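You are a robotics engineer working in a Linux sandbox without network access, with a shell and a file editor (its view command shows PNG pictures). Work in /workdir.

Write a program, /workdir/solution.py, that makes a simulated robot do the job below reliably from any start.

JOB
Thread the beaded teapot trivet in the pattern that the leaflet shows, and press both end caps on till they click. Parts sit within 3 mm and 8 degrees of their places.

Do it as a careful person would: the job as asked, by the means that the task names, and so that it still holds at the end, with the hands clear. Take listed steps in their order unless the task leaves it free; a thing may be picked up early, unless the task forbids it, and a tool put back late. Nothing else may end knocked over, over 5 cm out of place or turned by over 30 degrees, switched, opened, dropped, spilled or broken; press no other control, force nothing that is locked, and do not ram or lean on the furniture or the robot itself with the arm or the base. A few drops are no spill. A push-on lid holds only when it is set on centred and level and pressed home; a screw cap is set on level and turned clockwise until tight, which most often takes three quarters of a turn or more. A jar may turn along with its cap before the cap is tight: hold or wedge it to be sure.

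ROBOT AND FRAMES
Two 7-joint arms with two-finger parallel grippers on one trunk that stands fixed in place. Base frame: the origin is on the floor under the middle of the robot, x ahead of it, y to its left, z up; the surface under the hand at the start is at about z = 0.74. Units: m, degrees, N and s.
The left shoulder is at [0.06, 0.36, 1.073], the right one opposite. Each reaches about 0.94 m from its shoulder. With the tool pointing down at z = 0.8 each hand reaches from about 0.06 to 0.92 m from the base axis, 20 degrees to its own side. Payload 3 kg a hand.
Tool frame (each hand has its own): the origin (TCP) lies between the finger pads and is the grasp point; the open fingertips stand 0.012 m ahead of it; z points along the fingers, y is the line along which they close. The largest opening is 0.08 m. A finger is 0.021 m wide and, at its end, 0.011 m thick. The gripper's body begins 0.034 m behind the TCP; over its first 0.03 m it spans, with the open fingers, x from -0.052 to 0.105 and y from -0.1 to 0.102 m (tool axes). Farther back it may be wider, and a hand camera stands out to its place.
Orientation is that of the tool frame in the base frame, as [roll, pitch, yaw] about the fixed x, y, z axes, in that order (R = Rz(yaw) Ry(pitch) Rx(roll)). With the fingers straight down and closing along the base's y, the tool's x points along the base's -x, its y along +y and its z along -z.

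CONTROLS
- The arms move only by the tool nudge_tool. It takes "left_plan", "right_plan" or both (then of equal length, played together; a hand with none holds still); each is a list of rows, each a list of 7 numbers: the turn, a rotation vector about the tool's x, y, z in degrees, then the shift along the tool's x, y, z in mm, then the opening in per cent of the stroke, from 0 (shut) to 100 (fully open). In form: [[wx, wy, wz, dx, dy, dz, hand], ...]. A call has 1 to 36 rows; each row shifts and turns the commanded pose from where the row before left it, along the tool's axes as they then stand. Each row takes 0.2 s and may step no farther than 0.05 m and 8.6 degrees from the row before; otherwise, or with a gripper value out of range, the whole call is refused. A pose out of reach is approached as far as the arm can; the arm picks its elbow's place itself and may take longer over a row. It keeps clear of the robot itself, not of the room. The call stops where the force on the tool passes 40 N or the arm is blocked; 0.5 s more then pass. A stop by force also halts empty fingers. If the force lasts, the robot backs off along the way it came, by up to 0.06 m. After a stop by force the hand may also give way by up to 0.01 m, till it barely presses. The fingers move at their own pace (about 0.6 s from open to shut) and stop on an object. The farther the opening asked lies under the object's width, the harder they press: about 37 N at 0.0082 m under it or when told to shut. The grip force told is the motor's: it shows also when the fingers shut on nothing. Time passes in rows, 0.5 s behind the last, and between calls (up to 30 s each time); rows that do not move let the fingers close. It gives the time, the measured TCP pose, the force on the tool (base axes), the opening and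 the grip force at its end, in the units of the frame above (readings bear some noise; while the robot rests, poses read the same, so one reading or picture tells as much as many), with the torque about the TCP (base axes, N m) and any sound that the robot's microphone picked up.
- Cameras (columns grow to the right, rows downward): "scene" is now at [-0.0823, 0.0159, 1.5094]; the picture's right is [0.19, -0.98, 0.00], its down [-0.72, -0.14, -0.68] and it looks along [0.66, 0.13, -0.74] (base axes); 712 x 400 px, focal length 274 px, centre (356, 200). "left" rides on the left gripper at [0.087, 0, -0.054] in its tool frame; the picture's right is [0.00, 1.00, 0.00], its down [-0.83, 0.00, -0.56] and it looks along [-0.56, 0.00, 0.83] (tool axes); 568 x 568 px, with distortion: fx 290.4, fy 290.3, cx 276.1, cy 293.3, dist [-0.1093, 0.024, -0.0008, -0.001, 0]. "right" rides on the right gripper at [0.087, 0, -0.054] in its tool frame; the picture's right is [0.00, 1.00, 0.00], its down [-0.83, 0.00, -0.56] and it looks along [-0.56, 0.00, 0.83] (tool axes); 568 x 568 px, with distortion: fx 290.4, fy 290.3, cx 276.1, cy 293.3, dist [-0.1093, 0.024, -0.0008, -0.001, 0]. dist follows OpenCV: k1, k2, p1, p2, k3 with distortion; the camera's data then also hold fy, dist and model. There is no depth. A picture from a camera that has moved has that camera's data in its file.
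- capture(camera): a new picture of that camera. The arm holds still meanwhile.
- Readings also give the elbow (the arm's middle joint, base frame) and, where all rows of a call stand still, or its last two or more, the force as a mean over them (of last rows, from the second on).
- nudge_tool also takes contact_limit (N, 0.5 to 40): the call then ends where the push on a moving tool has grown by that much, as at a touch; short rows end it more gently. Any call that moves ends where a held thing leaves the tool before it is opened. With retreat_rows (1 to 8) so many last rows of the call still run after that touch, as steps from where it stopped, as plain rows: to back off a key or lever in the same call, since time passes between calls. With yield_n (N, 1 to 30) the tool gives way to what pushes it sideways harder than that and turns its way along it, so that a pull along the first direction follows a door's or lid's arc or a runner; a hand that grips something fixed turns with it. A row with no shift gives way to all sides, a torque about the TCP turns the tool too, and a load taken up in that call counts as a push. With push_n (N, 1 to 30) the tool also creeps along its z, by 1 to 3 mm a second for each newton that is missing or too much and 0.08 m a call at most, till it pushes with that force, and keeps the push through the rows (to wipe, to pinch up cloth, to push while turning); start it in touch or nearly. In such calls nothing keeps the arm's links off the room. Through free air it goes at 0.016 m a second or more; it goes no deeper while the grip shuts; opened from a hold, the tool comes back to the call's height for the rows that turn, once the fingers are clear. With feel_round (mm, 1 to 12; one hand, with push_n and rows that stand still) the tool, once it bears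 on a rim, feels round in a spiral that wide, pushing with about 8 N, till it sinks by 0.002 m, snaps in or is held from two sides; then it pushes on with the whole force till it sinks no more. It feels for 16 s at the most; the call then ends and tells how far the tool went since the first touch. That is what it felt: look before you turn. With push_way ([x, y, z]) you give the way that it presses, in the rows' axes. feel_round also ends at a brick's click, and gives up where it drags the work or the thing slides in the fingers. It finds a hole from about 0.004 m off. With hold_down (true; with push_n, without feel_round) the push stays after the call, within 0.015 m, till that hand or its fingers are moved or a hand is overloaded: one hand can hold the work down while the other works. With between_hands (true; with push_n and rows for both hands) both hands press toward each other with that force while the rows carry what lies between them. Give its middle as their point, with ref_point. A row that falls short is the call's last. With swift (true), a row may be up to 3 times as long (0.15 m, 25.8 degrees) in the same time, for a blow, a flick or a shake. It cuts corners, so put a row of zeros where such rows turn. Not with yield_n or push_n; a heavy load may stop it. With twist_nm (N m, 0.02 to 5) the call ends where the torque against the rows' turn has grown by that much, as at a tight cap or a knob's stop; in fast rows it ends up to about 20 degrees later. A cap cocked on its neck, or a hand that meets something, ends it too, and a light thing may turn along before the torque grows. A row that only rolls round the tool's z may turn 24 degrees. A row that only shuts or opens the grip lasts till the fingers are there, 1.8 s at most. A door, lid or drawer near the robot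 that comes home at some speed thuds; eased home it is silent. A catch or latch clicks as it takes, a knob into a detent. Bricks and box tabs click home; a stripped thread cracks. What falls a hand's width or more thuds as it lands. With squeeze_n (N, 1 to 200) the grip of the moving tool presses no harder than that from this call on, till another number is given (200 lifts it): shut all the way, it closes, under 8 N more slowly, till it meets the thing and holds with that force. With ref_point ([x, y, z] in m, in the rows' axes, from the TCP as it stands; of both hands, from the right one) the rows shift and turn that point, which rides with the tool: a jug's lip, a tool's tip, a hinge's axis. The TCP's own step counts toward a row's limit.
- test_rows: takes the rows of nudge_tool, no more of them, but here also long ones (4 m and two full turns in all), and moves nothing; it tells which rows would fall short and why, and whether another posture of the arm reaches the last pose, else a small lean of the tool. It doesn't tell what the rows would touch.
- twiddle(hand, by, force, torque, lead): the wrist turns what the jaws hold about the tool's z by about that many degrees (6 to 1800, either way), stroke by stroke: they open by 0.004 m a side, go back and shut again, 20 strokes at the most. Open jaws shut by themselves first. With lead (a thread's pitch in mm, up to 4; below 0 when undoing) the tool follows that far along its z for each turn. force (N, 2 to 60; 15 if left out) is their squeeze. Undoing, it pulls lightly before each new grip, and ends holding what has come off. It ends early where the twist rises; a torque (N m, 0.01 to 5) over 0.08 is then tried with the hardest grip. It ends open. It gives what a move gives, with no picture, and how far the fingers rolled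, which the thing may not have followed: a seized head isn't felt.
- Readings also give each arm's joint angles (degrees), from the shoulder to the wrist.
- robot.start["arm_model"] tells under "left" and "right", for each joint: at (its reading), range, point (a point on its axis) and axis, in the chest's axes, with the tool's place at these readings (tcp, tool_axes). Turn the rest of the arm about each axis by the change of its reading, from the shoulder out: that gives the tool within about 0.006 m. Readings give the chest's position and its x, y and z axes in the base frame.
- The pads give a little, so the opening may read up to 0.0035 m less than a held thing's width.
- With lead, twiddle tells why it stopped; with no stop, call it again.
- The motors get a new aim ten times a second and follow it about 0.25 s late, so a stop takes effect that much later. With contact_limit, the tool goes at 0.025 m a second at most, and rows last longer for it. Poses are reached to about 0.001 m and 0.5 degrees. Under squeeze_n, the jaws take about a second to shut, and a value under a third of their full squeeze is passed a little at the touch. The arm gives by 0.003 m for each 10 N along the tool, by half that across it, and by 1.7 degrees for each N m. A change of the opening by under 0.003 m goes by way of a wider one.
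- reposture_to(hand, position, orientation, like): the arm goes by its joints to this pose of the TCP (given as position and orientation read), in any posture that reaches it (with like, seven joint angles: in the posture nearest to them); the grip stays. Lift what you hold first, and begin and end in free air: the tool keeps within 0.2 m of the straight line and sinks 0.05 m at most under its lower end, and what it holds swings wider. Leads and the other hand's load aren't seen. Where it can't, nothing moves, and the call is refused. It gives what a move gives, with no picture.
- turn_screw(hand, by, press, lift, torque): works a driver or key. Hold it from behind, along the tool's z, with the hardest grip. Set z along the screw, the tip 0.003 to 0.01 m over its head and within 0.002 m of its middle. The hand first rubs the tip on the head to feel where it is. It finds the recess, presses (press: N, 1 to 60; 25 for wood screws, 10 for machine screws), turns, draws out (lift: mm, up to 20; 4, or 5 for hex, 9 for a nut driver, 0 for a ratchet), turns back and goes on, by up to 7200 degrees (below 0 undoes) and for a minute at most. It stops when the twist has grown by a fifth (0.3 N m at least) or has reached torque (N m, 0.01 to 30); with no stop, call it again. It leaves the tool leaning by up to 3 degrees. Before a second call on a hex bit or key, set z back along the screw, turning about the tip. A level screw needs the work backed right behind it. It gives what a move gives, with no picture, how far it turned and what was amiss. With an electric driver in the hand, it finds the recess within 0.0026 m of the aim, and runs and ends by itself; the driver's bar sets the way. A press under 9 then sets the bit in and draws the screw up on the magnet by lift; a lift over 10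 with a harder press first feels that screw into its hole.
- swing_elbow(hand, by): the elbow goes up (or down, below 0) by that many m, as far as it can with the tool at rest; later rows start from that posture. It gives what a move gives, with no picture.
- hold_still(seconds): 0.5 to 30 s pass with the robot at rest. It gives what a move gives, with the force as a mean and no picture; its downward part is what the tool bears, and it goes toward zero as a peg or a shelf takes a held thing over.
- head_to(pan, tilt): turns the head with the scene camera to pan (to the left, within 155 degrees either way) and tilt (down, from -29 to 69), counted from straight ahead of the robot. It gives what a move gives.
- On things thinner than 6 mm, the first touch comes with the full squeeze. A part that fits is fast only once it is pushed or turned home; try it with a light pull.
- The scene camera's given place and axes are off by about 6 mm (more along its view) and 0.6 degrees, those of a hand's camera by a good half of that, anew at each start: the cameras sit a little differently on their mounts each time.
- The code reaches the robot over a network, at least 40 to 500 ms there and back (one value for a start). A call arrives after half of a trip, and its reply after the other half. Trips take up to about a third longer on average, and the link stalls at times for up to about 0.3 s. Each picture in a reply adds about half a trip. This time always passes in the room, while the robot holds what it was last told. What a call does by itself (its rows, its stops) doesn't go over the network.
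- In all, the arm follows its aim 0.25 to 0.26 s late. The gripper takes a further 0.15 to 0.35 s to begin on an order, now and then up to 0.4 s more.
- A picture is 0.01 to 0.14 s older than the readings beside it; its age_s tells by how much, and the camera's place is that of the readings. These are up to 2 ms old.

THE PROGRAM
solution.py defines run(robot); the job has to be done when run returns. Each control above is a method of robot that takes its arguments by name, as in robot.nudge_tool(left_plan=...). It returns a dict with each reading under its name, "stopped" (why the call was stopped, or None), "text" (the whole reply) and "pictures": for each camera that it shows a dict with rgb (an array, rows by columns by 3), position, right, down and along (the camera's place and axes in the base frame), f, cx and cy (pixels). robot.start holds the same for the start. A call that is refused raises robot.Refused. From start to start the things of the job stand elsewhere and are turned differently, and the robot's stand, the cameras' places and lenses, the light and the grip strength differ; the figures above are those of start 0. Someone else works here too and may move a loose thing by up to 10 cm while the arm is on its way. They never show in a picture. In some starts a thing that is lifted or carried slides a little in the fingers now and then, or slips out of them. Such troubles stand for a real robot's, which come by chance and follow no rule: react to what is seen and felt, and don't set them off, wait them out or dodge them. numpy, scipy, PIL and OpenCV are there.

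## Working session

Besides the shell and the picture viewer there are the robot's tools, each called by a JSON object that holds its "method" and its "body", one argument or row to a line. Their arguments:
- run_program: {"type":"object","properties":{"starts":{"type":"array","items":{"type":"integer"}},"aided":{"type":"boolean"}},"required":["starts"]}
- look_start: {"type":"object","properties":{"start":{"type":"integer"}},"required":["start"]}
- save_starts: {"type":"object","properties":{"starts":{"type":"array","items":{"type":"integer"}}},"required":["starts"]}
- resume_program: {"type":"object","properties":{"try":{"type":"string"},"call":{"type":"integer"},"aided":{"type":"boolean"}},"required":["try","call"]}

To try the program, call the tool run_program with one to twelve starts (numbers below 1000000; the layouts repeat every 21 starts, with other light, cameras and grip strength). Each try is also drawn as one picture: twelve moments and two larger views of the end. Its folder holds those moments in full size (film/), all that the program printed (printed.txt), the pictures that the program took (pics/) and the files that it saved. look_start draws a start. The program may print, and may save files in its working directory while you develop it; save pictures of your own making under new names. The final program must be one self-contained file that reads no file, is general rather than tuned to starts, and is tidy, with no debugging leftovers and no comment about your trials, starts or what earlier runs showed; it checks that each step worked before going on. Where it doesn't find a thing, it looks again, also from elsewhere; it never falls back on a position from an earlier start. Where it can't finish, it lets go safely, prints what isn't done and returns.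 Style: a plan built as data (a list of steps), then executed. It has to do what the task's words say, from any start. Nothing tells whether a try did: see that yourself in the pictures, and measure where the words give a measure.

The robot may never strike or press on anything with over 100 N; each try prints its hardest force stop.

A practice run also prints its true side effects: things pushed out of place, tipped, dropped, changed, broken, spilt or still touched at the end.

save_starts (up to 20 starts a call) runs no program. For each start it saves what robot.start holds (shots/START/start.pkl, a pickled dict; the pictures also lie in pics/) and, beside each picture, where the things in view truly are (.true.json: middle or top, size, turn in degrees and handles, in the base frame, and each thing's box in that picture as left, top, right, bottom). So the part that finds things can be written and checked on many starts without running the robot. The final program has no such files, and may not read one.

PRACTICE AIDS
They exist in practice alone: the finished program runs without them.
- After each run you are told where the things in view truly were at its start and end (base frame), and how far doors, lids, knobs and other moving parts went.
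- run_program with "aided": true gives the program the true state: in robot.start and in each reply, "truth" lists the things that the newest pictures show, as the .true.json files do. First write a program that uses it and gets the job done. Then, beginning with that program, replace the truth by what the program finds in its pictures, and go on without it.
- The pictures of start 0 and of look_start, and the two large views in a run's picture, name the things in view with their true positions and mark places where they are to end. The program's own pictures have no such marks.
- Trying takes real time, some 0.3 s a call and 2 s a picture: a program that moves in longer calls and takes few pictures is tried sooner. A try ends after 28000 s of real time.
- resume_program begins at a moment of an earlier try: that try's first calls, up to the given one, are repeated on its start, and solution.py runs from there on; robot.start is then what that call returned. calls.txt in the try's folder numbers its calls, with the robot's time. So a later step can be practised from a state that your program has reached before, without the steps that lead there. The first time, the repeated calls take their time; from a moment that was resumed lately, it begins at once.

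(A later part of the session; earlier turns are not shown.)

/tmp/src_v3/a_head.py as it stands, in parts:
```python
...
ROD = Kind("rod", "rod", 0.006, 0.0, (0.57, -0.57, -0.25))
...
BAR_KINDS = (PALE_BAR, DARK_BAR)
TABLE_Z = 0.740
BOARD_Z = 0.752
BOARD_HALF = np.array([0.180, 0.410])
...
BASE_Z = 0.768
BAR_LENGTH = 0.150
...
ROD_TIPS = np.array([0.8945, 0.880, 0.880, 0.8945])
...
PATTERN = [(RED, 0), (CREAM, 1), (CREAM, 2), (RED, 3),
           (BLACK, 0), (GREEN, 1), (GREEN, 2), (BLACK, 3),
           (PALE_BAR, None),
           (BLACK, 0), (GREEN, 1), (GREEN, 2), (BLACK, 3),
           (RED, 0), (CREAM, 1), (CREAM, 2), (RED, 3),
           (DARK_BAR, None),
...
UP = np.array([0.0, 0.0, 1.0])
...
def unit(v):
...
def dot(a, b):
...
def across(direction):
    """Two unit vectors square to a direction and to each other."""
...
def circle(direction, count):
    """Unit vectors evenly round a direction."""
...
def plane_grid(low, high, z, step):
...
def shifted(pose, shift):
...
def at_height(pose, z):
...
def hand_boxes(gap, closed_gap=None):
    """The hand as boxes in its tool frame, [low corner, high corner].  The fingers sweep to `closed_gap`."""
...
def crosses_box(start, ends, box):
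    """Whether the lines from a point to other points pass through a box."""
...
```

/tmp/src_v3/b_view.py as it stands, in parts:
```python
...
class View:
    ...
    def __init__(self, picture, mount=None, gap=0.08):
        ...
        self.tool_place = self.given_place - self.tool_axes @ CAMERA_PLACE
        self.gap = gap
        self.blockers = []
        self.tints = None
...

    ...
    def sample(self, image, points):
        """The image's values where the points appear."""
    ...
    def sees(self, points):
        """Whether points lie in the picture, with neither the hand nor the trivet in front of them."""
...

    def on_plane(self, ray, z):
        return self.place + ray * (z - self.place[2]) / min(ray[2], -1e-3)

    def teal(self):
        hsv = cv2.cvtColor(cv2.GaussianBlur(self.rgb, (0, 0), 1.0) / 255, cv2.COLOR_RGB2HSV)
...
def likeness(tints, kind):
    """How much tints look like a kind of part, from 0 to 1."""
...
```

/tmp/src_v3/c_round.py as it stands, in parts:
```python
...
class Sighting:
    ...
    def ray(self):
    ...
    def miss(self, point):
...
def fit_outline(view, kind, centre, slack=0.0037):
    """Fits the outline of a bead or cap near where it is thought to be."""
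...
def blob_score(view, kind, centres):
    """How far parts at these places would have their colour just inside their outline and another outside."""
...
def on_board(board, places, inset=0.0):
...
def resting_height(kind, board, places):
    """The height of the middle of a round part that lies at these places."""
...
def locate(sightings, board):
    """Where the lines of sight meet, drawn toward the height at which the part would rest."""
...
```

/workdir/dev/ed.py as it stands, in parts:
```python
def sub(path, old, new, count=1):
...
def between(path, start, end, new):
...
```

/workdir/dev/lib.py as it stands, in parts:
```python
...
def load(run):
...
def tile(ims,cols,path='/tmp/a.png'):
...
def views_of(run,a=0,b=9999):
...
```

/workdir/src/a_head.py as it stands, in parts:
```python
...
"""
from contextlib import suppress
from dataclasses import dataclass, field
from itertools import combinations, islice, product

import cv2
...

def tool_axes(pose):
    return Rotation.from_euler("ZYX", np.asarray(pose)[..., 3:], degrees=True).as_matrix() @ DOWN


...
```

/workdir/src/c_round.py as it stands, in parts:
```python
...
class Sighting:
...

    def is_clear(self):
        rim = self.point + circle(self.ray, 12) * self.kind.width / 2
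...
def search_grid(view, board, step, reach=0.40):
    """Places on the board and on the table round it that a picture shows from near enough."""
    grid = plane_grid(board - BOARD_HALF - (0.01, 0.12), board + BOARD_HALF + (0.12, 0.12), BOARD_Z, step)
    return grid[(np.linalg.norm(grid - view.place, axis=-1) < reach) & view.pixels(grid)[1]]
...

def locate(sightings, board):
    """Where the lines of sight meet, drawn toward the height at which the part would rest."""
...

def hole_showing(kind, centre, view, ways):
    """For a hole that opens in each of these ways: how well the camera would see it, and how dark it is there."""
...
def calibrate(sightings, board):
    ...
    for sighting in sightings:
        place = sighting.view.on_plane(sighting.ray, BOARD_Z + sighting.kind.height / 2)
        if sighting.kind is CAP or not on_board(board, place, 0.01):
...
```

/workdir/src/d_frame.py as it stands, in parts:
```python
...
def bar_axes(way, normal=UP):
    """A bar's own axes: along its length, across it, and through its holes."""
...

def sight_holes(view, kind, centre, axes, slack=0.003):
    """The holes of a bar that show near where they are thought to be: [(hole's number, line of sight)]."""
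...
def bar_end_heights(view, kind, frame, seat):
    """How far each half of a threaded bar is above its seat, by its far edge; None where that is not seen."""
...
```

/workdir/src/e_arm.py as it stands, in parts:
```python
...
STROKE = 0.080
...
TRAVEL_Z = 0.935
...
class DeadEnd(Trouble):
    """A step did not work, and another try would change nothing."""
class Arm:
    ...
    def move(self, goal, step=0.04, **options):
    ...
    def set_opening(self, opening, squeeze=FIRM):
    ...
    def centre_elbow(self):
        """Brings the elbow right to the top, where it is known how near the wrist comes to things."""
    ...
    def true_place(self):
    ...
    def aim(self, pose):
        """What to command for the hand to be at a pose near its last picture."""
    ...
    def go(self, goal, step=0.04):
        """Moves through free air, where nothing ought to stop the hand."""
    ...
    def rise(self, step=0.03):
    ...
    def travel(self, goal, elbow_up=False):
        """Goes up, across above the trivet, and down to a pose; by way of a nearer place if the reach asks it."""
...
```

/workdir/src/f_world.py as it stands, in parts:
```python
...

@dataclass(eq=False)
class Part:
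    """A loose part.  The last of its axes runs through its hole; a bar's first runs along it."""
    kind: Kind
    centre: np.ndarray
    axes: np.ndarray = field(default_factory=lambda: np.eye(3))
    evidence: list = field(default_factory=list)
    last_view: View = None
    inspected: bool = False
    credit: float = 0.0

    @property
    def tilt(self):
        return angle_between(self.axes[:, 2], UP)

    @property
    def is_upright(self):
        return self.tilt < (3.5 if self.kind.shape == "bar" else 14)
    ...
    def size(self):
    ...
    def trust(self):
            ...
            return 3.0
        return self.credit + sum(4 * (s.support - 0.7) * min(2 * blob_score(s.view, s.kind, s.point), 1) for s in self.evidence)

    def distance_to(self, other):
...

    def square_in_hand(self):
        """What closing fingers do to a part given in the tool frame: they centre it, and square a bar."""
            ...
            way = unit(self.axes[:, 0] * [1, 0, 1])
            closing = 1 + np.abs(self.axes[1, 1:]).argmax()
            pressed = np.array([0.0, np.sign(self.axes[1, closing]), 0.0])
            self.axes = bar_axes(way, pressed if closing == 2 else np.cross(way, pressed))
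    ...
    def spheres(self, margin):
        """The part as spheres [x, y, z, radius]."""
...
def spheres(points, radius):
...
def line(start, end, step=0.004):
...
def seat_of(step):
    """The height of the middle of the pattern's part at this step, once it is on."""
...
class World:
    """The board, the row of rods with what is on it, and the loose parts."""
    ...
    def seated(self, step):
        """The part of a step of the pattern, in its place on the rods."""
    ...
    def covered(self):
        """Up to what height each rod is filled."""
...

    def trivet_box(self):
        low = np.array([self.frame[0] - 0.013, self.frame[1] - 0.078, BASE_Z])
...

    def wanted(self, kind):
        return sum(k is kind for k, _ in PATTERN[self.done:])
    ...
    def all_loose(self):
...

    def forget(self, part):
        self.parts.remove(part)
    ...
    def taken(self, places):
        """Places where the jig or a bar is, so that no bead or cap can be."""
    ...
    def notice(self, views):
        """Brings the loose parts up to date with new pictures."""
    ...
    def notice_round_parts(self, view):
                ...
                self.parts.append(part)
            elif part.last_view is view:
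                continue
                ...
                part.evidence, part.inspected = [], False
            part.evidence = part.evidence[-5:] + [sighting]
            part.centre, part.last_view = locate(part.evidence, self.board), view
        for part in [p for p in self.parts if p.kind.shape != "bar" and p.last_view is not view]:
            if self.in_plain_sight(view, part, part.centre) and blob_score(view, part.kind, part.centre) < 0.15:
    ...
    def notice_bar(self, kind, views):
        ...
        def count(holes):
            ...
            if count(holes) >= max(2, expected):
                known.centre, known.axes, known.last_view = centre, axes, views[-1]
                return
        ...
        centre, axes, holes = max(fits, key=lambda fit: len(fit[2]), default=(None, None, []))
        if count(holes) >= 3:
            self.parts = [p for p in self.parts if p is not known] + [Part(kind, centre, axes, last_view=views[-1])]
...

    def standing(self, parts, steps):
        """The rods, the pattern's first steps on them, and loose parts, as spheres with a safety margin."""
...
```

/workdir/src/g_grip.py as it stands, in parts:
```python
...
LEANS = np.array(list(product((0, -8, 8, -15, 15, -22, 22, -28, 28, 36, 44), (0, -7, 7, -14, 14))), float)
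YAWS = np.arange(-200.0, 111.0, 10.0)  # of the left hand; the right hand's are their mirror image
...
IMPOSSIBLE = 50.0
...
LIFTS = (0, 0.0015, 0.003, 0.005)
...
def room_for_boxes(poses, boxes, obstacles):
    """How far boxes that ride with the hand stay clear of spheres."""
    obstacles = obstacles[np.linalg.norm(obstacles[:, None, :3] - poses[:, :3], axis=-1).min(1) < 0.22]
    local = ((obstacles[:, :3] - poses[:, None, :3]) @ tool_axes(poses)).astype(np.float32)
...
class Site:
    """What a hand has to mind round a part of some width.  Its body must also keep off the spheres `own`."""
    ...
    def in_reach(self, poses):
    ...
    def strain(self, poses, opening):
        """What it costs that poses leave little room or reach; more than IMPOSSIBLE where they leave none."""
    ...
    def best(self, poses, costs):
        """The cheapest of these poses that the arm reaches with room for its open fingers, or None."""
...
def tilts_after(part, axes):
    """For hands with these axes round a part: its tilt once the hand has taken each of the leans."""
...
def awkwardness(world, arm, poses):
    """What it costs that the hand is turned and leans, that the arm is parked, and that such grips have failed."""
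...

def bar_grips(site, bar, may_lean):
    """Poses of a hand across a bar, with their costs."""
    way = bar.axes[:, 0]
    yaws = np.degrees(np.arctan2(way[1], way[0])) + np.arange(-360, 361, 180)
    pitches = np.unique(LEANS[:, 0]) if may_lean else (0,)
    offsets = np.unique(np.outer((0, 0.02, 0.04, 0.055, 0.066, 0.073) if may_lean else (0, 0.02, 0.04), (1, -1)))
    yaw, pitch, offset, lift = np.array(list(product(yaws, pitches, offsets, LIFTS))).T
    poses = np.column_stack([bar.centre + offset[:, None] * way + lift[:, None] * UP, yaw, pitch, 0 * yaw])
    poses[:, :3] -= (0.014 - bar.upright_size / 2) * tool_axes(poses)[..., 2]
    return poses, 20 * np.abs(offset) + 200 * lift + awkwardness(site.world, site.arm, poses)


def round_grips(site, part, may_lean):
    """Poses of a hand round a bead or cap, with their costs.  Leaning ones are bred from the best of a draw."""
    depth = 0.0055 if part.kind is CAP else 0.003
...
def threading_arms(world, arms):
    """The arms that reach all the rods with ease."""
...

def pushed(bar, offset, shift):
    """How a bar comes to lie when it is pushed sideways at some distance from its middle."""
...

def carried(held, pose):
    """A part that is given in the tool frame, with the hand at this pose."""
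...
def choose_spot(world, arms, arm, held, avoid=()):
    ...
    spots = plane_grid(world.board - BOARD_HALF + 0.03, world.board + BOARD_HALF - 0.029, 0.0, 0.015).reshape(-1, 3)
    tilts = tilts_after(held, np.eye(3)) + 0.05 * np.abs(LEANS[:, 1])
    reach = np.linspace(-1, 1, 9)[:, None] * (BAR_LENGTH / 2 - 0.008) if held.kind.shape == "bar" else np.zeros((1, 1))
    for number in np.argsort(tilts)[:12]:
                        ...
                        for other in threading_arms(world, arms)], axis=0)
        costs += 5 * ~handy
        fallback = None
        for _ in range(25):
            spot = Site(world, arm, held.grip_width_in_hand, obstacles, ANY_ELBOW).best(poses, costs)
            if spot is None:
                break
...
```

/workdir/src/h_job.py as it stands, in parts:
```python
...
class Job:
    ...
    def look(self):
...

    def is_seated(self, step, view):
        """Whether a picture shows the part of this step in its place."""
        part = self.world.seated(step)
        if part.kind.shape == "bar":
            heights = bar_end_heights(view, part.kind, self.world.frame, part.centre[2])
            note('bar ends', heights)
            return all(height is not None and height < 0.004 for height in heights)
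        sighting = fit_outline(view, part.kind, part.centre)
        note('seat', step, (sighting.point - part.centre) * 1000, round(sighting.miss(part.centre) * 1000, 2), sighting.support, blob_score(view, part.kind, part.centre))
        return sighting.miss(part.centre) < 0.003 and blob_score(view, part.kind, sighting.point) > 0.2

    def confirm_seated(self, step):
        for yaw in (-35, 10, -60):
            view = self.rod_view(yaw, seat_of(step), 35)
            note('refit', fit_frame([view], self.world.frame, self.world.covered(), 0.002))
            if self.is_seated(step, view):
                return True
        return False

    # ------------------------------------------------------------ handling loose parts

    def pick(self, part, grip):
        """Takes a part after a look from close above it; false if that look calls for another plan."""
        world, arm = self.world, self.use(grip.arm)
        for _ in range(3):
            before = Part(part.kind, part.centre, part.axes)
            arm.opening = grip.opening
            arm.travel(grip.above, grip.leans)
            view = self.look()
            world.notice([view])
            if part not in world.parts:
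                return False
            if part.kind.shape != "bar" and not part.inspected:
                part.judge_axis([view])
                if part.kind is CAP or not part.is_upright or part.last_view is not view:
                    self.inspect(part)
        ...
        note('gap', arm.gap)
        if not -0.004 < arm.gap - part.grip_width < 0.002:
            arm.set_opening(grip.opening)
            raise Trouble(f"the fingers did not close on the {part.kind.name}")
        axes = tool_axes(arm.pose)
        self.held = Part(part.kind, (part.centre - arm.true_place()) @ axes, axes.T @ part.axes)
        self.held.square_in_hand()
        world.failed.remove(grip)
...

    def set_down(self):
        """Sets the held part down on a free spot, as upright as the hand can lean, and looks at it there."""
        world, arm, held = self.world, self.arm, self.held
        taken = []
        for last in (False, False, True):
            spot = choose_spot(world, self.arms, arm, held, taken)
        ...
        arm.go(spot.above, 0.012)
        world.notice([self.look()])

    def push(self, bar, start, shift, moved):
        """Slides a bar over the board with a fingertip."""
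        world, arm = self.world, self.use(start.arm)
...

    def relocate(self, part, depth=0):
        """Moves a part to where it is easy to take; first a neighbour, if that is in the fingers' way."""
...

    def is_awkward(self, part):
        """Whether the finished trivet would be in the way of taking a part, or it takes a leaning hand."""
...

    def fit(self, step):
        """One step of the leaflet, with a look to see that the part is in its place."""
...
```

```bash
cd /workdir; cp -r src /tmp/src_v4; cat > /tmp/e.py <<'EOF'
exec(open('dev/ed.py').read())
# ---- memory
sub('a_head.py','from itertools import combinations, islice, product','from itertools import combinations, islice, product\nfrom uuid import uuid4')
sub('b_view.py','        self.gap = gap\n','        self.name = uuid4()\n        self.gap = gap\n')
sub('b_view.py','''
    def on_plane(self, ray, z):
        return self.place + ray * (z - self.place[2]) / min(ray[2], -1e-3)
''','')
sub('a_head.py','def tool_axes(pose):','''def on_plane(place, ray, z):
    return place + ray * (z - place[2]) / min(ray[2], -1e-3)


def tool_axes(pose):''')
sub('c_round.py','place = sighting.view.on_plane(sighting.ray, BOARD_Z','place = on_plane(sighting.view.place, sighting.ray, BOARD_Z')
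sub('c_round.py','''@dataclass
class Sighting:''','''@dataclass
class Evidence:
    """What is kept of a sighting."""
    place: np.ndarray
    ray: np.ndarray
    distance: float
    worth: float


@dataclass
class Sighting:''')
sub('c_round.py','''    def is_clear(self):''','''    def evidence(self):
        worth = 4 * (self.support - 0.7) * min(2 * blob_score(self.view, self.kind, self.point), 1)
        return Evidence(self.view.place, self.ray, self.distance, worth)

    def is_clear(self):''')
between('c_round.py','def locate(','def hole_showing','''def locate(kind, evidence, board):
    """Where the lines of sight meet, drawn toward the height at which the part would rest."""
    guess = on_plane(evidence[-1].place, evidence[-1].ray, BOARD_Z + 0.006)
    rows, values = [UP / 0.0015], [resting_height(kind, board, guess) / 0.0015]
    for seen in evidence:
        for side in across(seen.ray):
            rows.append(side / (0.002 * seen.distance))
            values.append(rows[-1] @ seen.place)
        rows.append(seen.ray / (0.04 * seen.distance))
        values.append(rows[-1] @ (seen.place + seen.ray * seen.distance))
    return np.linalg.lstsq(np.array(rows), np.array(values), rcond=None)[0]


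''')
sub('f_world.py','    last_view: View = None\n','    seen_in: object = None  # the name of the last view that showed it\n')
sub('f_world.py','''self.credit + sum(4 * (s.support - 0.7) * min(2 * blob_score(s.view, s.kind, s.point), 1) for s in self.evidence)''','self.credit + sum(seen.worth for seen in self.evidence)')
sub('f_world.py','elif part.last_view is view:','elif part.seen_in == view.name:')
sub('f_world.py','''part.evidence[-5:] + [sighting]
            part.centre, part.last_view = locate(part.evidence, self.board), view''','''part.evidence[-5:] + [sighting.evidence()]
            part.centre, part.seen_in = locate(part.kind, part.evidence, self.board), view.name''')
sub('f_world.py','p.last_view is not view]','p.seen_in != view.name]')
sub('f_world.py','known.centre, known.axes, known.last_view = centre, axes, views[-1]','known.centre, known.axes = centre, axes')
sub('h_job.py','part.last_view is not view','part.seen_in != view.name')
sub('g_grip.py','''    obstacles = obstacles[np.linalg.norm(obstacles[:, None''','''    if len(poses) > 64:
        return np.concatenate([room_for_boxes(half, boxes, obstacles) for half in np.array_split(poses, 2)])
    obstacles = obstacles[np.linalg.norm(obstacles[:, None''')

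# ---- bars that do not lie flat
sub('c_round.py','board - BOARD_HALF - (0.01, 0.12), board','board - BOARD_HALF - (0.01, 0.14), board')
sub('d_frame.py','def sight_holes(','''def find_tipped_bar(views, kind, board, taken, rods_box):
    """A bar that hides its holes, by its colour: on its side, or aslant behind the board.  Middle and axes, or None."""
    step, edge = 0.002, board[0] + BOARD_HALF[0]
    grid = plane_grid(board - BOARD_HALF - (0.0, 0.08), board + BOARD_HALF + (0.022, 0.0), BOARD_Z + 0.010, step)
    wood = np.zeros(grid.shape[:2], np.float32)
    for view in views:
        near = (unit(view.place - grid)[..., 2] > 0.7) & ~taken(grid)
        near[near] = view.sees(grid[near]) & ~crosses_box(view.place, grid[near], rods_box)
        wood[near] = np.maximum(wood[near], likeness(view.sample(view.tints, grid[near]), kind))
    offsets, fits = plane_grid((-0.1, -0.1), (0.101, 0.101), 0.0, step), []
    for way in circle(UP, 180)[:90]:
        along, aside = np.abs(offsets @ way) - BAR_LENGTH / 2, np.abs(offsets @ np.cross(UP, way))
        parts = [(along < 0) & (aside < 0.006), (along > 0.004) & (along < 0.024) & (aside < 0.006),
                 (along < 0) & (aside > 0.016) & (aside < 0.022)]
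        score = cv2.filter2D(wood, -1, sum(k * part / part.sum() for k, part in zip((1, -0.5, -0.5), parts)),
                             borderType=cv2.BORDER_CONSTANT)
        fits.append((score.max(), grid.reshape(-1, 3)[score.argmax()], way))
    score, centre, way = max(fits, key=lambda fit: fit[0])
    note('tipped', kind.name, score, centre, way)
    if score < 0.4:
        return None
    if centre[0] < edge:
        return centre, bar_axes(way, np.cross(way, UP))
    return np.array([edge + 0.011, centre[1], BOARD_Z]), bar_axes(np.array([0.0, 1.0, 0.0]), unit([1, 0, 0.9]))


def sight_holes(''')
between('f_world.py','''        if count(holes) >= 3:''','''    def standing(''','''        found = (centre, axes) if count(holes) >= 3 else None
        if found is None and len(views) > 1:
            found = find_tipped_bar(views, kind, self.board, self.in_jig, self.trivet_box(ROD_TIPS.max()))
        if found is not None:
            self.parts = [p for p in self.parts if p is not known] + [Part(kind, *found)]
        elif known is not None and known.tilt < 30:
            self.forget(known)

''')
between('f_world.py','    def trivet_box(self','    def wanted','''    def trivet_box(self, top=None):
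        """The room that the trivet takes, as high as it is built or up to some height."""
        low = np.array([self.frame[0] - 0.013, self.frame[1] - 0.078, BASE_Z])
        return np.array([low, [low[0] + 0.026, low[1] + 0.156, (top or max(self.covered())) + 0.001]])

''')
between('f_world.py','''    @property
    def grip_width(self)''','''    @property
    def grip_width_in_hand''','''    @property
    def grip_width(self):
        """How wide the part is as it lies."""
        return np.abs(self.axes[2, 1:]) @ (self.kind.height, self.kind.width) if self.kind.shape == "bar" else self.kind.width

''')
sub('f_world.py','def square_in_hand(self):','def square_in_hand(self, width):')
sub('f_world.py','closing = 1 + np.abs(self.axes[1, 1:]).argmax()','closing = 1 if width == self.kind.width else 2')
sub('f_world.py','np.sign(self.axes[1, closing])','np.copysign(1, self.axes[1, closing])')
sub('h_job.py','''        if not -0.004 < arm.gap - part.grip_width < 0.002:
            arm.set_opening(grip.opening)
''','''        widths = [part.kind.width] + [part.kind.height] * (part.kind.shape == "bar" and part.tilt > 30)
        width = next((width for width in widths if -0.004 < arm.gap - width < 0.002), None)
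        if width is None:
            arm.set_opening(grip.opening)
            world.forget(part)
''')
sub('h_job.py','self.held.square_in_hand()','self.held.square_in_hand(width)')
between('g_grip.py','def bar_grips(','def round_grips','''def bar_grips(site, bar, may_lean):
    """Poses of a hand across a bar, with their costs."""
    way = bar.axes[:, 0]
    yaws = np.degrees(np.arctan2(way[1], way[0])) + np.arange(-360, 361, 180)
    pitches = np.unique(LEANS[:, 0]) if may_lean else (0,)
    rolls = (0,) if bar.centre[2] > BOARD_Z + 0.002 or not may_lean else (0, -5, 5, -9, 9, -13, 13)
    offsets = np.unique(np.outer((0, 0.02, 0.04, 0.055, 0.066, 0.073) if may_lean else (0, 0.02), (1, -1)))
    yaw, pitch, roll, offset, lift = np.array(list(product(yaws, pitches, rolls, offsets, (*LIFTS, 0.007) if any(rolls) else LIFTS))).T
    poses = np.column_stack([bar.centre + offset[:, None] * way + lift[:, None] * UP, yaw, pitch, roll])
    poses[:, :3] -= (0.014 - bar.upright_size / 2) * tool_axes(poses)[..., 2]
    return poses, (20 if may_lean else 50) * np.abs(offset) + 200 * lift + awkwardness(site.world, site.arm, poses)


''')
between('g_grip.py','def pushed(','def carried(','''def choose_touch(world, arms, tips, costs, shift, avoid=np.zeros((0, 4))):
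    """The best pose of an open hand with a fingertip at one of these points, from which it can shift; or None."""
    obstacles, touches = world.obstacles(None), []
    for arm in arms:
        choices = np.array(list(product(range(len(tips)), arm.side * YAWS, range(-28, 45, 4), (0,), (1, -1))))
        number = choices[:, 0].astype(int)
        poses = fingertip_poses(tips[number], choices[:, 1:4], choices[:, 4])
        site = Site(world, arm, STROKE, obstacles, spares=((0.0, 0.0),))
        keep = site.in_reach(poses) & site.in_reach(shifted(poses, shift))
        if keep.any():
            poses, total = poses[keep], costs[number[keep]] + awkwardness(world, arm, poses[keep])
            total += sum(site.strain(shifted(poses, shift * share), STROKE) for share in (0.5, 1))
            site.obstacles = np.concatenate([obstacles, avoid])
            touches.append(site.best(poses, total))
    return min(filter(None, touches), key=lambda touch: touch.cost, default=None)


def pushed(bar, offset, shift):
    """How a bar comes to lie when it is pushed sideways at some distance from its middle."""
    way = bar.axes[:, 0]
    turned = unit(way + shift * offset / (offset ** 2 + BAR_LENGTH ** 2 / 12))
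    centre = bar.centre + offset * (way - turned) + shift - UP * (bar.upright_size - bar.kind.height) / 2
    return Part(bar.kind, centre, bar_axes(turned))


def choose_push(world, arms, bar):
    """Where a finger goes down beside a bar, its shift from there, and how the bar will lie; or None.

    A flat bar is slid toward the nearer shoulder.  One on its side is tipped over, by a push near its top.
    """
    world = world.without(bar)
    obstacles = world.obstacles(None)
    standing = obstacles[obstacles[:, 2] > BOARD_Z + 0.001]
    tree, sideways, options = KDTree(standing[:, :2]), unit(np.cross(UP, bar.axes[:, 0])), []
    shoulder = min((arm.shoulder for arm in arms), key=lambda place: np.linalg.norm(place - bar.centre))
    way = sideways * np.sign(sideways @ (shoulder - bar.centre))
    flat = bar.tilt < 30
    for offset, way in product(np.linspace(-0.06, 0.06, 7), (way,) if flat else (way, -way)):
        for length in np.arange(0.02, 0.081, 0.02) if flat else (0.02,):
            moved = pushed(bar, offset * flat, length * way)
            distance, nearest = tree.query(moved.spheres(0)[:, :2])
            if (distance - standing[nearest, 3]).min() < 0.005 or not on_board(world.board, moved.centre, 0.01):
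                break
            grip = choose_grip(world, arms, moved, obstacles, True)
            cost = 20 * np.linalg.norm(shoulder - moved.centre) + 10 * (length + abs(offset)) + (grip.cost if grip else 8)
            options.append((cost, offset, way, (length + 0.004) * way + UP * (0.0 if flat else 0.008), moved))
    for _, offset, way, shift, moved in sorted(options, key=lambda option: option[0]):
        gaps, heights = np.array(list(product((0.006, 0.010, 0.015), (0.003, 0.006) if flat else (0.014,)))).T
        tips = bar.centre + offset * bar.axes[:, 0] - (gaps[:, None] + bar.grip_width / 2) * way
        tips[:, 2] = BOARD_Z + heights
        if touch := choose_touch(world, arms, tips, 100 * (gaps + heights), shift, bar.spheres(0)):
            return touch, shift, moved
    return None


def choose_stick(world, arm):
    """A bar, and a slanting grip at one end that makes it a stick to reach out with; or None."""
    options = []
    for bar in (part for part in world.all_loose() if part.kind.shape == "bar" and part.is_upright):
        site = site_of(world, arm, bar, world.obstacles(bar))
        poses, costs = bar_grips(site, bar, True)
        ahead = dot(bar.centre - poses[:, :3], tool_axes(poses)[..., 0])
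        usable = (poses[:, 4] > 30) & (poses[:, 5] == 0) & (ahead > 0.036) & (ahead < 0.053)
        if grip := site.best(poses[usable], costs[usable]):
            options.append((bar, grip))
    return min(options, key=lambda option: option[1].cost, default=None)


def choose_sweep(world, arm, stick, start, end):
    """The pose that has the low edge of a held bar's free end at a point, and lets it go on to another; or None."""
    way, face = (axis * np.sign(axis[2]) for axis in stick.axes[:, ::2].T)
    tip = stick.centre + way * BAR_LENGTH / 2 + face * stick.kind.height / 2
    turn, pitch = np.array(list(product(range(-35, 36, 5), range(0, 23, 2)))).T
    poses = np.column_stack([np.tile(start, (len(turn), 1)), arm.side * (turn - 180), pitch, 0 * turn])
    axes = tool_axes(poses)
    poses[:, :3] -= axes @ tip
    site = Site(world, arm, stick.kind.width, world.obstacles(None), (-15, 0, 15), spares=((0.0, 0.0),))
    costs = 0.03 * np.abs(turn - 5) + 0.05 * pitch + IMPOSSIBLE * ((axes @ way)[:, 2] > -0.37)
    for share in np.linspace(0.2, 1, 5):
        later = shifted(poses, share * (end - start))
        costs += site.strain(later, site.width) / 5 + IMPOSSIBLE * ~site.in_reach(later)
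    return site.best(poses, costs)


''')
sub('f_world.py','    def forget(self','''    def without(self, part):
        """The world as it would be with a part taken away."""
        other = copy(self)
        other.parts = [p for p in self.parts if p is not part]
        return other

    def forget(self''')
sub('a_head.py','from contextlib import suppress\n','from contextlib import suppress\nfrom copy import copy\n')
sub('g_grip.py','''    tilts = tilts_after(held, np.eye(3)) + 0.05 * np.abs(LEANS[:, 1])
''','''    on_side = held.grip_width_in_hand != held.kind.width
    tilts = tilts_after(Part(held.kind, held.centre, held.axes[:, [0, 2, 1]]) if on_side else held, np.eye(3)) + 0.05 * np.abs(LEANS[:, 1])
''')
sub('g_grip.py','''        costs += 5 * ~handy
''','''        costs += 5 * ~handy
        if tilts[number] > 20 or on_side:  # it has to be turned further, so the hand needs room to lean
            costs += 15 * np.maximum(0.25 - np.linalg.norm(lying[:, :2] - world.frame[:2], axis=1), 0)
            costs += 15 * np.maximum(np.min([np.linalg.norm(lying - other.shoulder, axis=1) for other in arms], axis=0) - 0.72, 0)
''')

# ---- job
sub('h_job.py','''        world.notice([self.look()])
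        if bar not in world.parts or''','''        world.notice([self.look()])
        if bar not in world.parts or''')
sub('h_job.py','"""Slides a bar over the board with a fingertip."""','"""Slides or tips a bar with a fingertip."""')
between('h_job.py','    def relocate(self','    def is_awkward','''    def rake(self, part):
        """Sweeps a part along the gap behind the board with a bar: a round one to before a shoulder, a bar past the corner."""
        world = self.world
        is_bar = part.kind.shape == "bar"
        arm = self.arms[1] if is_bar or part.centre[1] < 0 else self.arms[0]
        half = part.size[0] / 2
        goal = world.board[1] - BOARD_HALF[1] + 0.035 if is_bar else np.clip(arm.shoulder[1], *(world.board[1] + (-0.38, 0.38)))
        if (goal - part.centre[1]) * arm.side < 0.02:
            raise DeadEnd(f"no hand gets at the {part.kind.name}")
        start, end = (np.array([part.centre[0] + 0.004, y - arm.side * (half + room), TABLE_Z + 0.009])
                      for y, room in ((part.centre[1], 0.028), (goal, 0.011)))
        lane = Part(ROD, start)
        for other in world.parts:
            near = np.linalg.norm(other.spheres(0)[:, None, :2] - line(start, end)[:, :2], axis=-1).min()
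            if other is not part and near < 0.075 and on_board(world.board, other.centre):
                return self.relocate(other, 1)
        choice = choose_stick(world, arm)
        if choice is None:
            bar = next((p for p in world.all_loose() if p.kind.shape == "bar" and p.is_upright), None)
            if bar is None:
                raise DeadEnd(f"no hand gets at the {part.kind.name}")
            return self.relocate(bar, 1)
        if not self.pick(*choice):
            return None
        sweep = choose_sweep(world.without(part), arm, self.held, start, end)
        if sweep is None:
            self.set_down()
            raise DeadEnd(f"not even a bar gets at the {part.kind.name}")
        note('rake', part.kind.name, part.centre, start, end, sweep.pose, sweep.cost, self.held.centre)
        self.carry(shifted(sweep.pose, UP * 0.04))
        self.look()
        pose = arm.aim(sweep.pose)
        if arm.move(pose, 0.004, contact_limit=2):
            arm.move(shifted(pose, end - start), 0.005, contact_limit=5)
        note('raked', arm.true_place() - sweep.pose[:3], arm.reply['stopped'])
        part.centre = part.centre + [0, arm.side * max(abs(arm.pose[1] - pose[1]) - 0.017, 0), 0]
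        world.forget(part)
        arm.go(shifted(arm.pose, [0, -0.005 * arm.side, 0.04]), 0.01)
        return self.set_down(line(start, end, 0.02))

    def relocate(self, part, depth=0):
        """Takes one step toward having a part upright where it is easy to take; with a neighbour, if that is in the way."""
        world = self.world
        is_bar, behind = part.kind.shape == "bar", part.centre[0] > world.board[0] + BOARD_HALF[0]
        if not is_bar and not part.inspected and not (on_board(world.board, part.centre) and part.is_upright):
            return self.inspect(part)
        if not (is_bar and part.tilt > 60):
            if grip := choose_grip(world, self.arms, part, world.obstacles(part), True):
                return self.set_down() if self.pick(part, grip) else None
            if depth < 2 and (grip := choose_grip(world, self.arms, part, world.obstacles(None, loose=False), True)):
                boxes = hand_boxes(grip.opening, part.grip_width)
                return self.relocate(min(world.without(part).parts, default=part,
                                         key=lambda other: room_for_boxes(grip.pose[None], boxes, other.spheres(0))[0]), depth + 1)
        if behind and depth == 0:
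            return self.rake(part)
        if is_bar and (way := choose_push(world, self.arms, part)):
            return self.push(part, *way)
        nearest = min(world.without(part).parts, key=part.distance_to, default=None)
        if depth < 2 and nearest is not None and nearest.distance_to(part) < 0.06:
            return self.relocate(nearest, depth + 1)
        raise DeadEnd(f"no hand gets at the {part.kind.name}")

''')
sub('h_job.py','        lane = Part(ROD, start)\n','')
sub('h_job.py','''    def set_down(self):
''','''    def set_down(self, avoid=()):
''')
sub('h_job.py','        taken = []\n        for last','        taken = list(avoid)\n        for last')
between('h_job.py','    def is_seated(self','    # ------------------------------------------------------------ handling','''    def is_seated(self, step, view):
        """Whether a picture shows the bead or cap of this step in its place."""
        part = self.world.seated(step)
        sighting = fit_outline(view, part.kind, part.centre)
        note('seat', step, (sighting.point - part.centre) * 1000, round(sighting.miss(part.centre) * 1000, 2), sighting.support, blob_score(view, part.kind, part.centre))
        return sighting.miss(part.centre) < 0.003 and blob_score(view, part.kind, sighting.point) > 0.2

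    def seat_views(self, step):
        for yaw in (-35, 10, -60):
            yield self.rod_view(yaw, seat_of(step), 35)

    def bar_heights(self, step):
        """How far the ends of this step's bar are above their seat, or None if it is not on the rods."""
        seen = []
        for view in self.seat_views(step):
            heights = bar_end_heights(view, PATTERN[step][0], self.world.frame, seat_of(step))
            note('bar ends', heights)
            if None not in heights:
                if max(heights) < 0.004:
                    return np.array(heights)
                seen.append(heights)
        return np.median(seen, axis=0) if len(seen) > 1 else None

    def confirm_seated(self, step):
        """Whether the part of this step is in its place; a bar that has stuck aslant is pressed down first."""
        if PATTERN[step][0].shape != "bar":
            return any(self.is_seated(step, view) for view in self.seat_views(step))
        for _ in range(4):
            heights = self.bar_heights(step)
            if heights is None or heights.max() < 0.004:
                return heights is not None
            self.ease_down(step, heights)
        return False

''')
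sub('h_job.py','    def fit(self, step):','''    def ease_down(self, step, heights):
        """Presses the higher end of a bar on the rods down with a fingertip."""
        bar = self.world.seated(step)
        offsets = np.array([0.036, 0.066, 0.072]) * (1 if heights[0] > heights[1] else -1)
        tips = bar.centre + offsets[:, None] * bar.axes[:, 0] + UP * bar.kind.height / 2
        touch = choose_touch(self.world, self.arms, tips, np.array([0.5, 0.0, 0.5]), UP * (heights.max() + 0.01))
        if touch is None:
            raise DeadEnd(f"the {bar.kind.name} has stuck where no finger gets at it")
        note('ease', heights, touch.arm.name, touch.pose, touch.cost)
        arm = self.use(touch.arm)
        arm.opening = touch.opening
        arm.travel(at_height(touch.pose, TRAVEL_Z), touch.leans)
        arm.centre_elbow()
        self.look()
        arm.move(arm.aim(touch.pose), 0.004, contact_limit=5)
        note('eased', (arm.true_place() - touch.pose[:3]) * 1000, arm.reply['stopped'])
        arm.rise(0.012)
        self.use(self.arm if self.arm in threading_arms(self.world, self.arms) else threading_arms(self.world, self.arms)[0])

    def fit(self, step):''')
EOF
python3 /tmp/e.py; dev/build.sh dev/x/only_room.py; python3 dev/hard.py 2 8 1
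cat > /tmp/t.py <<'EOF'
exec(open('dev/lib.py').read())
def note(*a): print(*a)
for run in ('024_start3','024_start6','024_start1','024_start10','025_start38'):
    board,vs=views_of('runs/'+run,0,27); w=World(board)
    for k in BAR_KINDS:
        t=time.time(); r=find_tipped_bar(vs,k,board,w.in_jig,w.trivet_box(0.8945)); 
    print(run,len(vs),time.time()-t,[(n,c) for n,c,a,t in pickle.load(open('runs/'+run+'/world.pkl','rb'))['parts'] if 'bar' in n])
EOF
python3 /tmp/t.py
```

```text
2211 solution.py
push [-0.0639  0.0042  0.    ] [0.7844 0.1599 0.76  ] [0.065  0.9979 0.    ]
2 thick dark bar left [   0.834     0.1901    0.7701 -130.        4.        0.    ] o 0.08 cost 2.09 hand [0.0055] wrist [0.0371] [  13.   71.    0.   50.   -4.   58. -115.] 0.7048 5.2
push [-0.0819  0.0186  0.    ] [0.818  0.2607 0.76  ] [0.2212 0.9752 0.    ]
8 thick dark bar left [  0.8924   0.2009   0.7721 -40.     -28.       0.    ] o 0.08 cost 3.07 hand [0.0051] wrist [0.0199] [ 10.  73.   0.  53.  26.  32. -50.] 0.7013 4.1
push [-0.0238 -0.0029  0.    ] [0.9014 0.1685 0.757 ] [-0.3288  0.9444  0.    ]
1 thin pale bar left [  0.8925   0.1994   0.7721 -50.     -28.       0.    ] o 0.08 cost 4.4 hand [0.0048] wrist [0.0166] [  9.  76.   0.  47.  29.  40. -61.] 0.7086 5.4
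1 thick dark bar left [   0.8246    0.2132    0.766  -114.2068    0.        0.    ] o 0.034 cost 0.07 hand [0.0081] wrist [0.0264] [  11.   68.    0.   55.    0.   57. -103.] 0.6977 0.1
tipped thin pale bar 0.88077223 [ 0.777 -0.087  0.762] [-0.5174 -0.8557  0.    ]
tipped thick dark bar 0.6087272 [ 0.871 -0.025  0.762] [-0.1247 -0.9922  0.    ]
024_start3 12 1.6257755756378174 [('thin pale bar', array([ 0.7813, -0.0902,  0.7564]))]
tipped thin pale bar 0.86588764 [0.573 0.225 0.762] [-0.6841 -0.7294  0.    ]
tipped thick dark bar 0.8546693 [0.821 0.251 0.762] [ 0.188  -0.9822  0.    ]
024_start6 12 1.6942017078399658 [('thin pale bar', array([0.5726, 0.2224, 0.7568])), ('thick dark bar', array([0.8217, 0.2513, 0.7596]))]
tipped thin pale bar 0.82009405 [0.905 0.169 0.762] [ 0.0495 -0.9988  0.    ]
tipped thick dark bar 0.89120704 [0.823 0.213 0.762] [-0.3933 -0.9194  0.    ]
024_start1 12 1.7366118431091309 [('thin pale bar', array([0.9106, 0.1668, 0.7533])), ('thick dark bar', array([0.8245, 0.2134, 0.7598]))]
tipped thin pale bar 0.83185923 [0.493 0.127 0.762] [-0.1592 -0.9872  0.    ]
tipped thick dark bar 0.82663935 [0.671 0.335 0.762] [-0.9922  0.1247  0.    ]
024_start10 12 1.4394958019256592 [('thin pale bar', array([0.4902, 0.1251, 0.7555])), ('thick dark bar', array([0.6706, 0.3374, 0.7596]))]
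tipped thin pale bar 0.8620848 [0.623 0.111 0.762] [ 0.0146 -0.9999  0.    ]
tipped thick dark bar 0.901321 [0.867 0.245 0.762] [ 0.0844 -0.9964  0.    ]
025_start38 12 1.4350497722625732 [('thin pale bar', array([0.6235, 0.1095, 0.7563])), ('thick dark bar', array([0.8688, 0.2466, 0.7598]))]
```

```bash
cd /workdir && ls && wc -l src/*.py && cat dev/build.sh && cat dev/x/only_room.py && ls runs | tail -30
```

```text
__pycache__
dev
pics
runs
shots
solution.py
src
start0
   173 src/a_head.py
   101 src/b_view.py
   226 src/c_round.py
   170 src/d_frame.py
   214 src/e_arm.py
   275 src/f_world.py
   404 src/g_grip.py
   593 src/h_job.py
  2156 total
#!/bin/bash
# dev build: all pieces + logger (+ optional extra files)
cd /workdir
python3 - "$@" <<'PY'
import glob,sys
parts=[open(f).read().strip('\n') for f in sorted(glob.glob('src/*.py'))+sys.argv[1:]+['dev/logger.py']]
open('solution.py','w').write('\n\n\n'.join(parts)+'\n')
PY
python3 -m py_compile solution.py && wc -l solution.py
_plan = make_plan
def make_plan(job):
    return _plan(job)[:3] + [('report', lambda: note_world(job.world), ())]
022_start5
022_start7
022_start9
023_start1
023_start10
023_start12
023_start14
023_start16
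023_start17
023_start18
023_start2
023_start8
024_start1
024_start10
024_start2
024_start3
024_start6
024_start8
025_start21
025_start22
025_start23
025_start25
025_start29
025_start31
025_start33
025_start34
025_start35
025_start37
025_start38
025_start39
```

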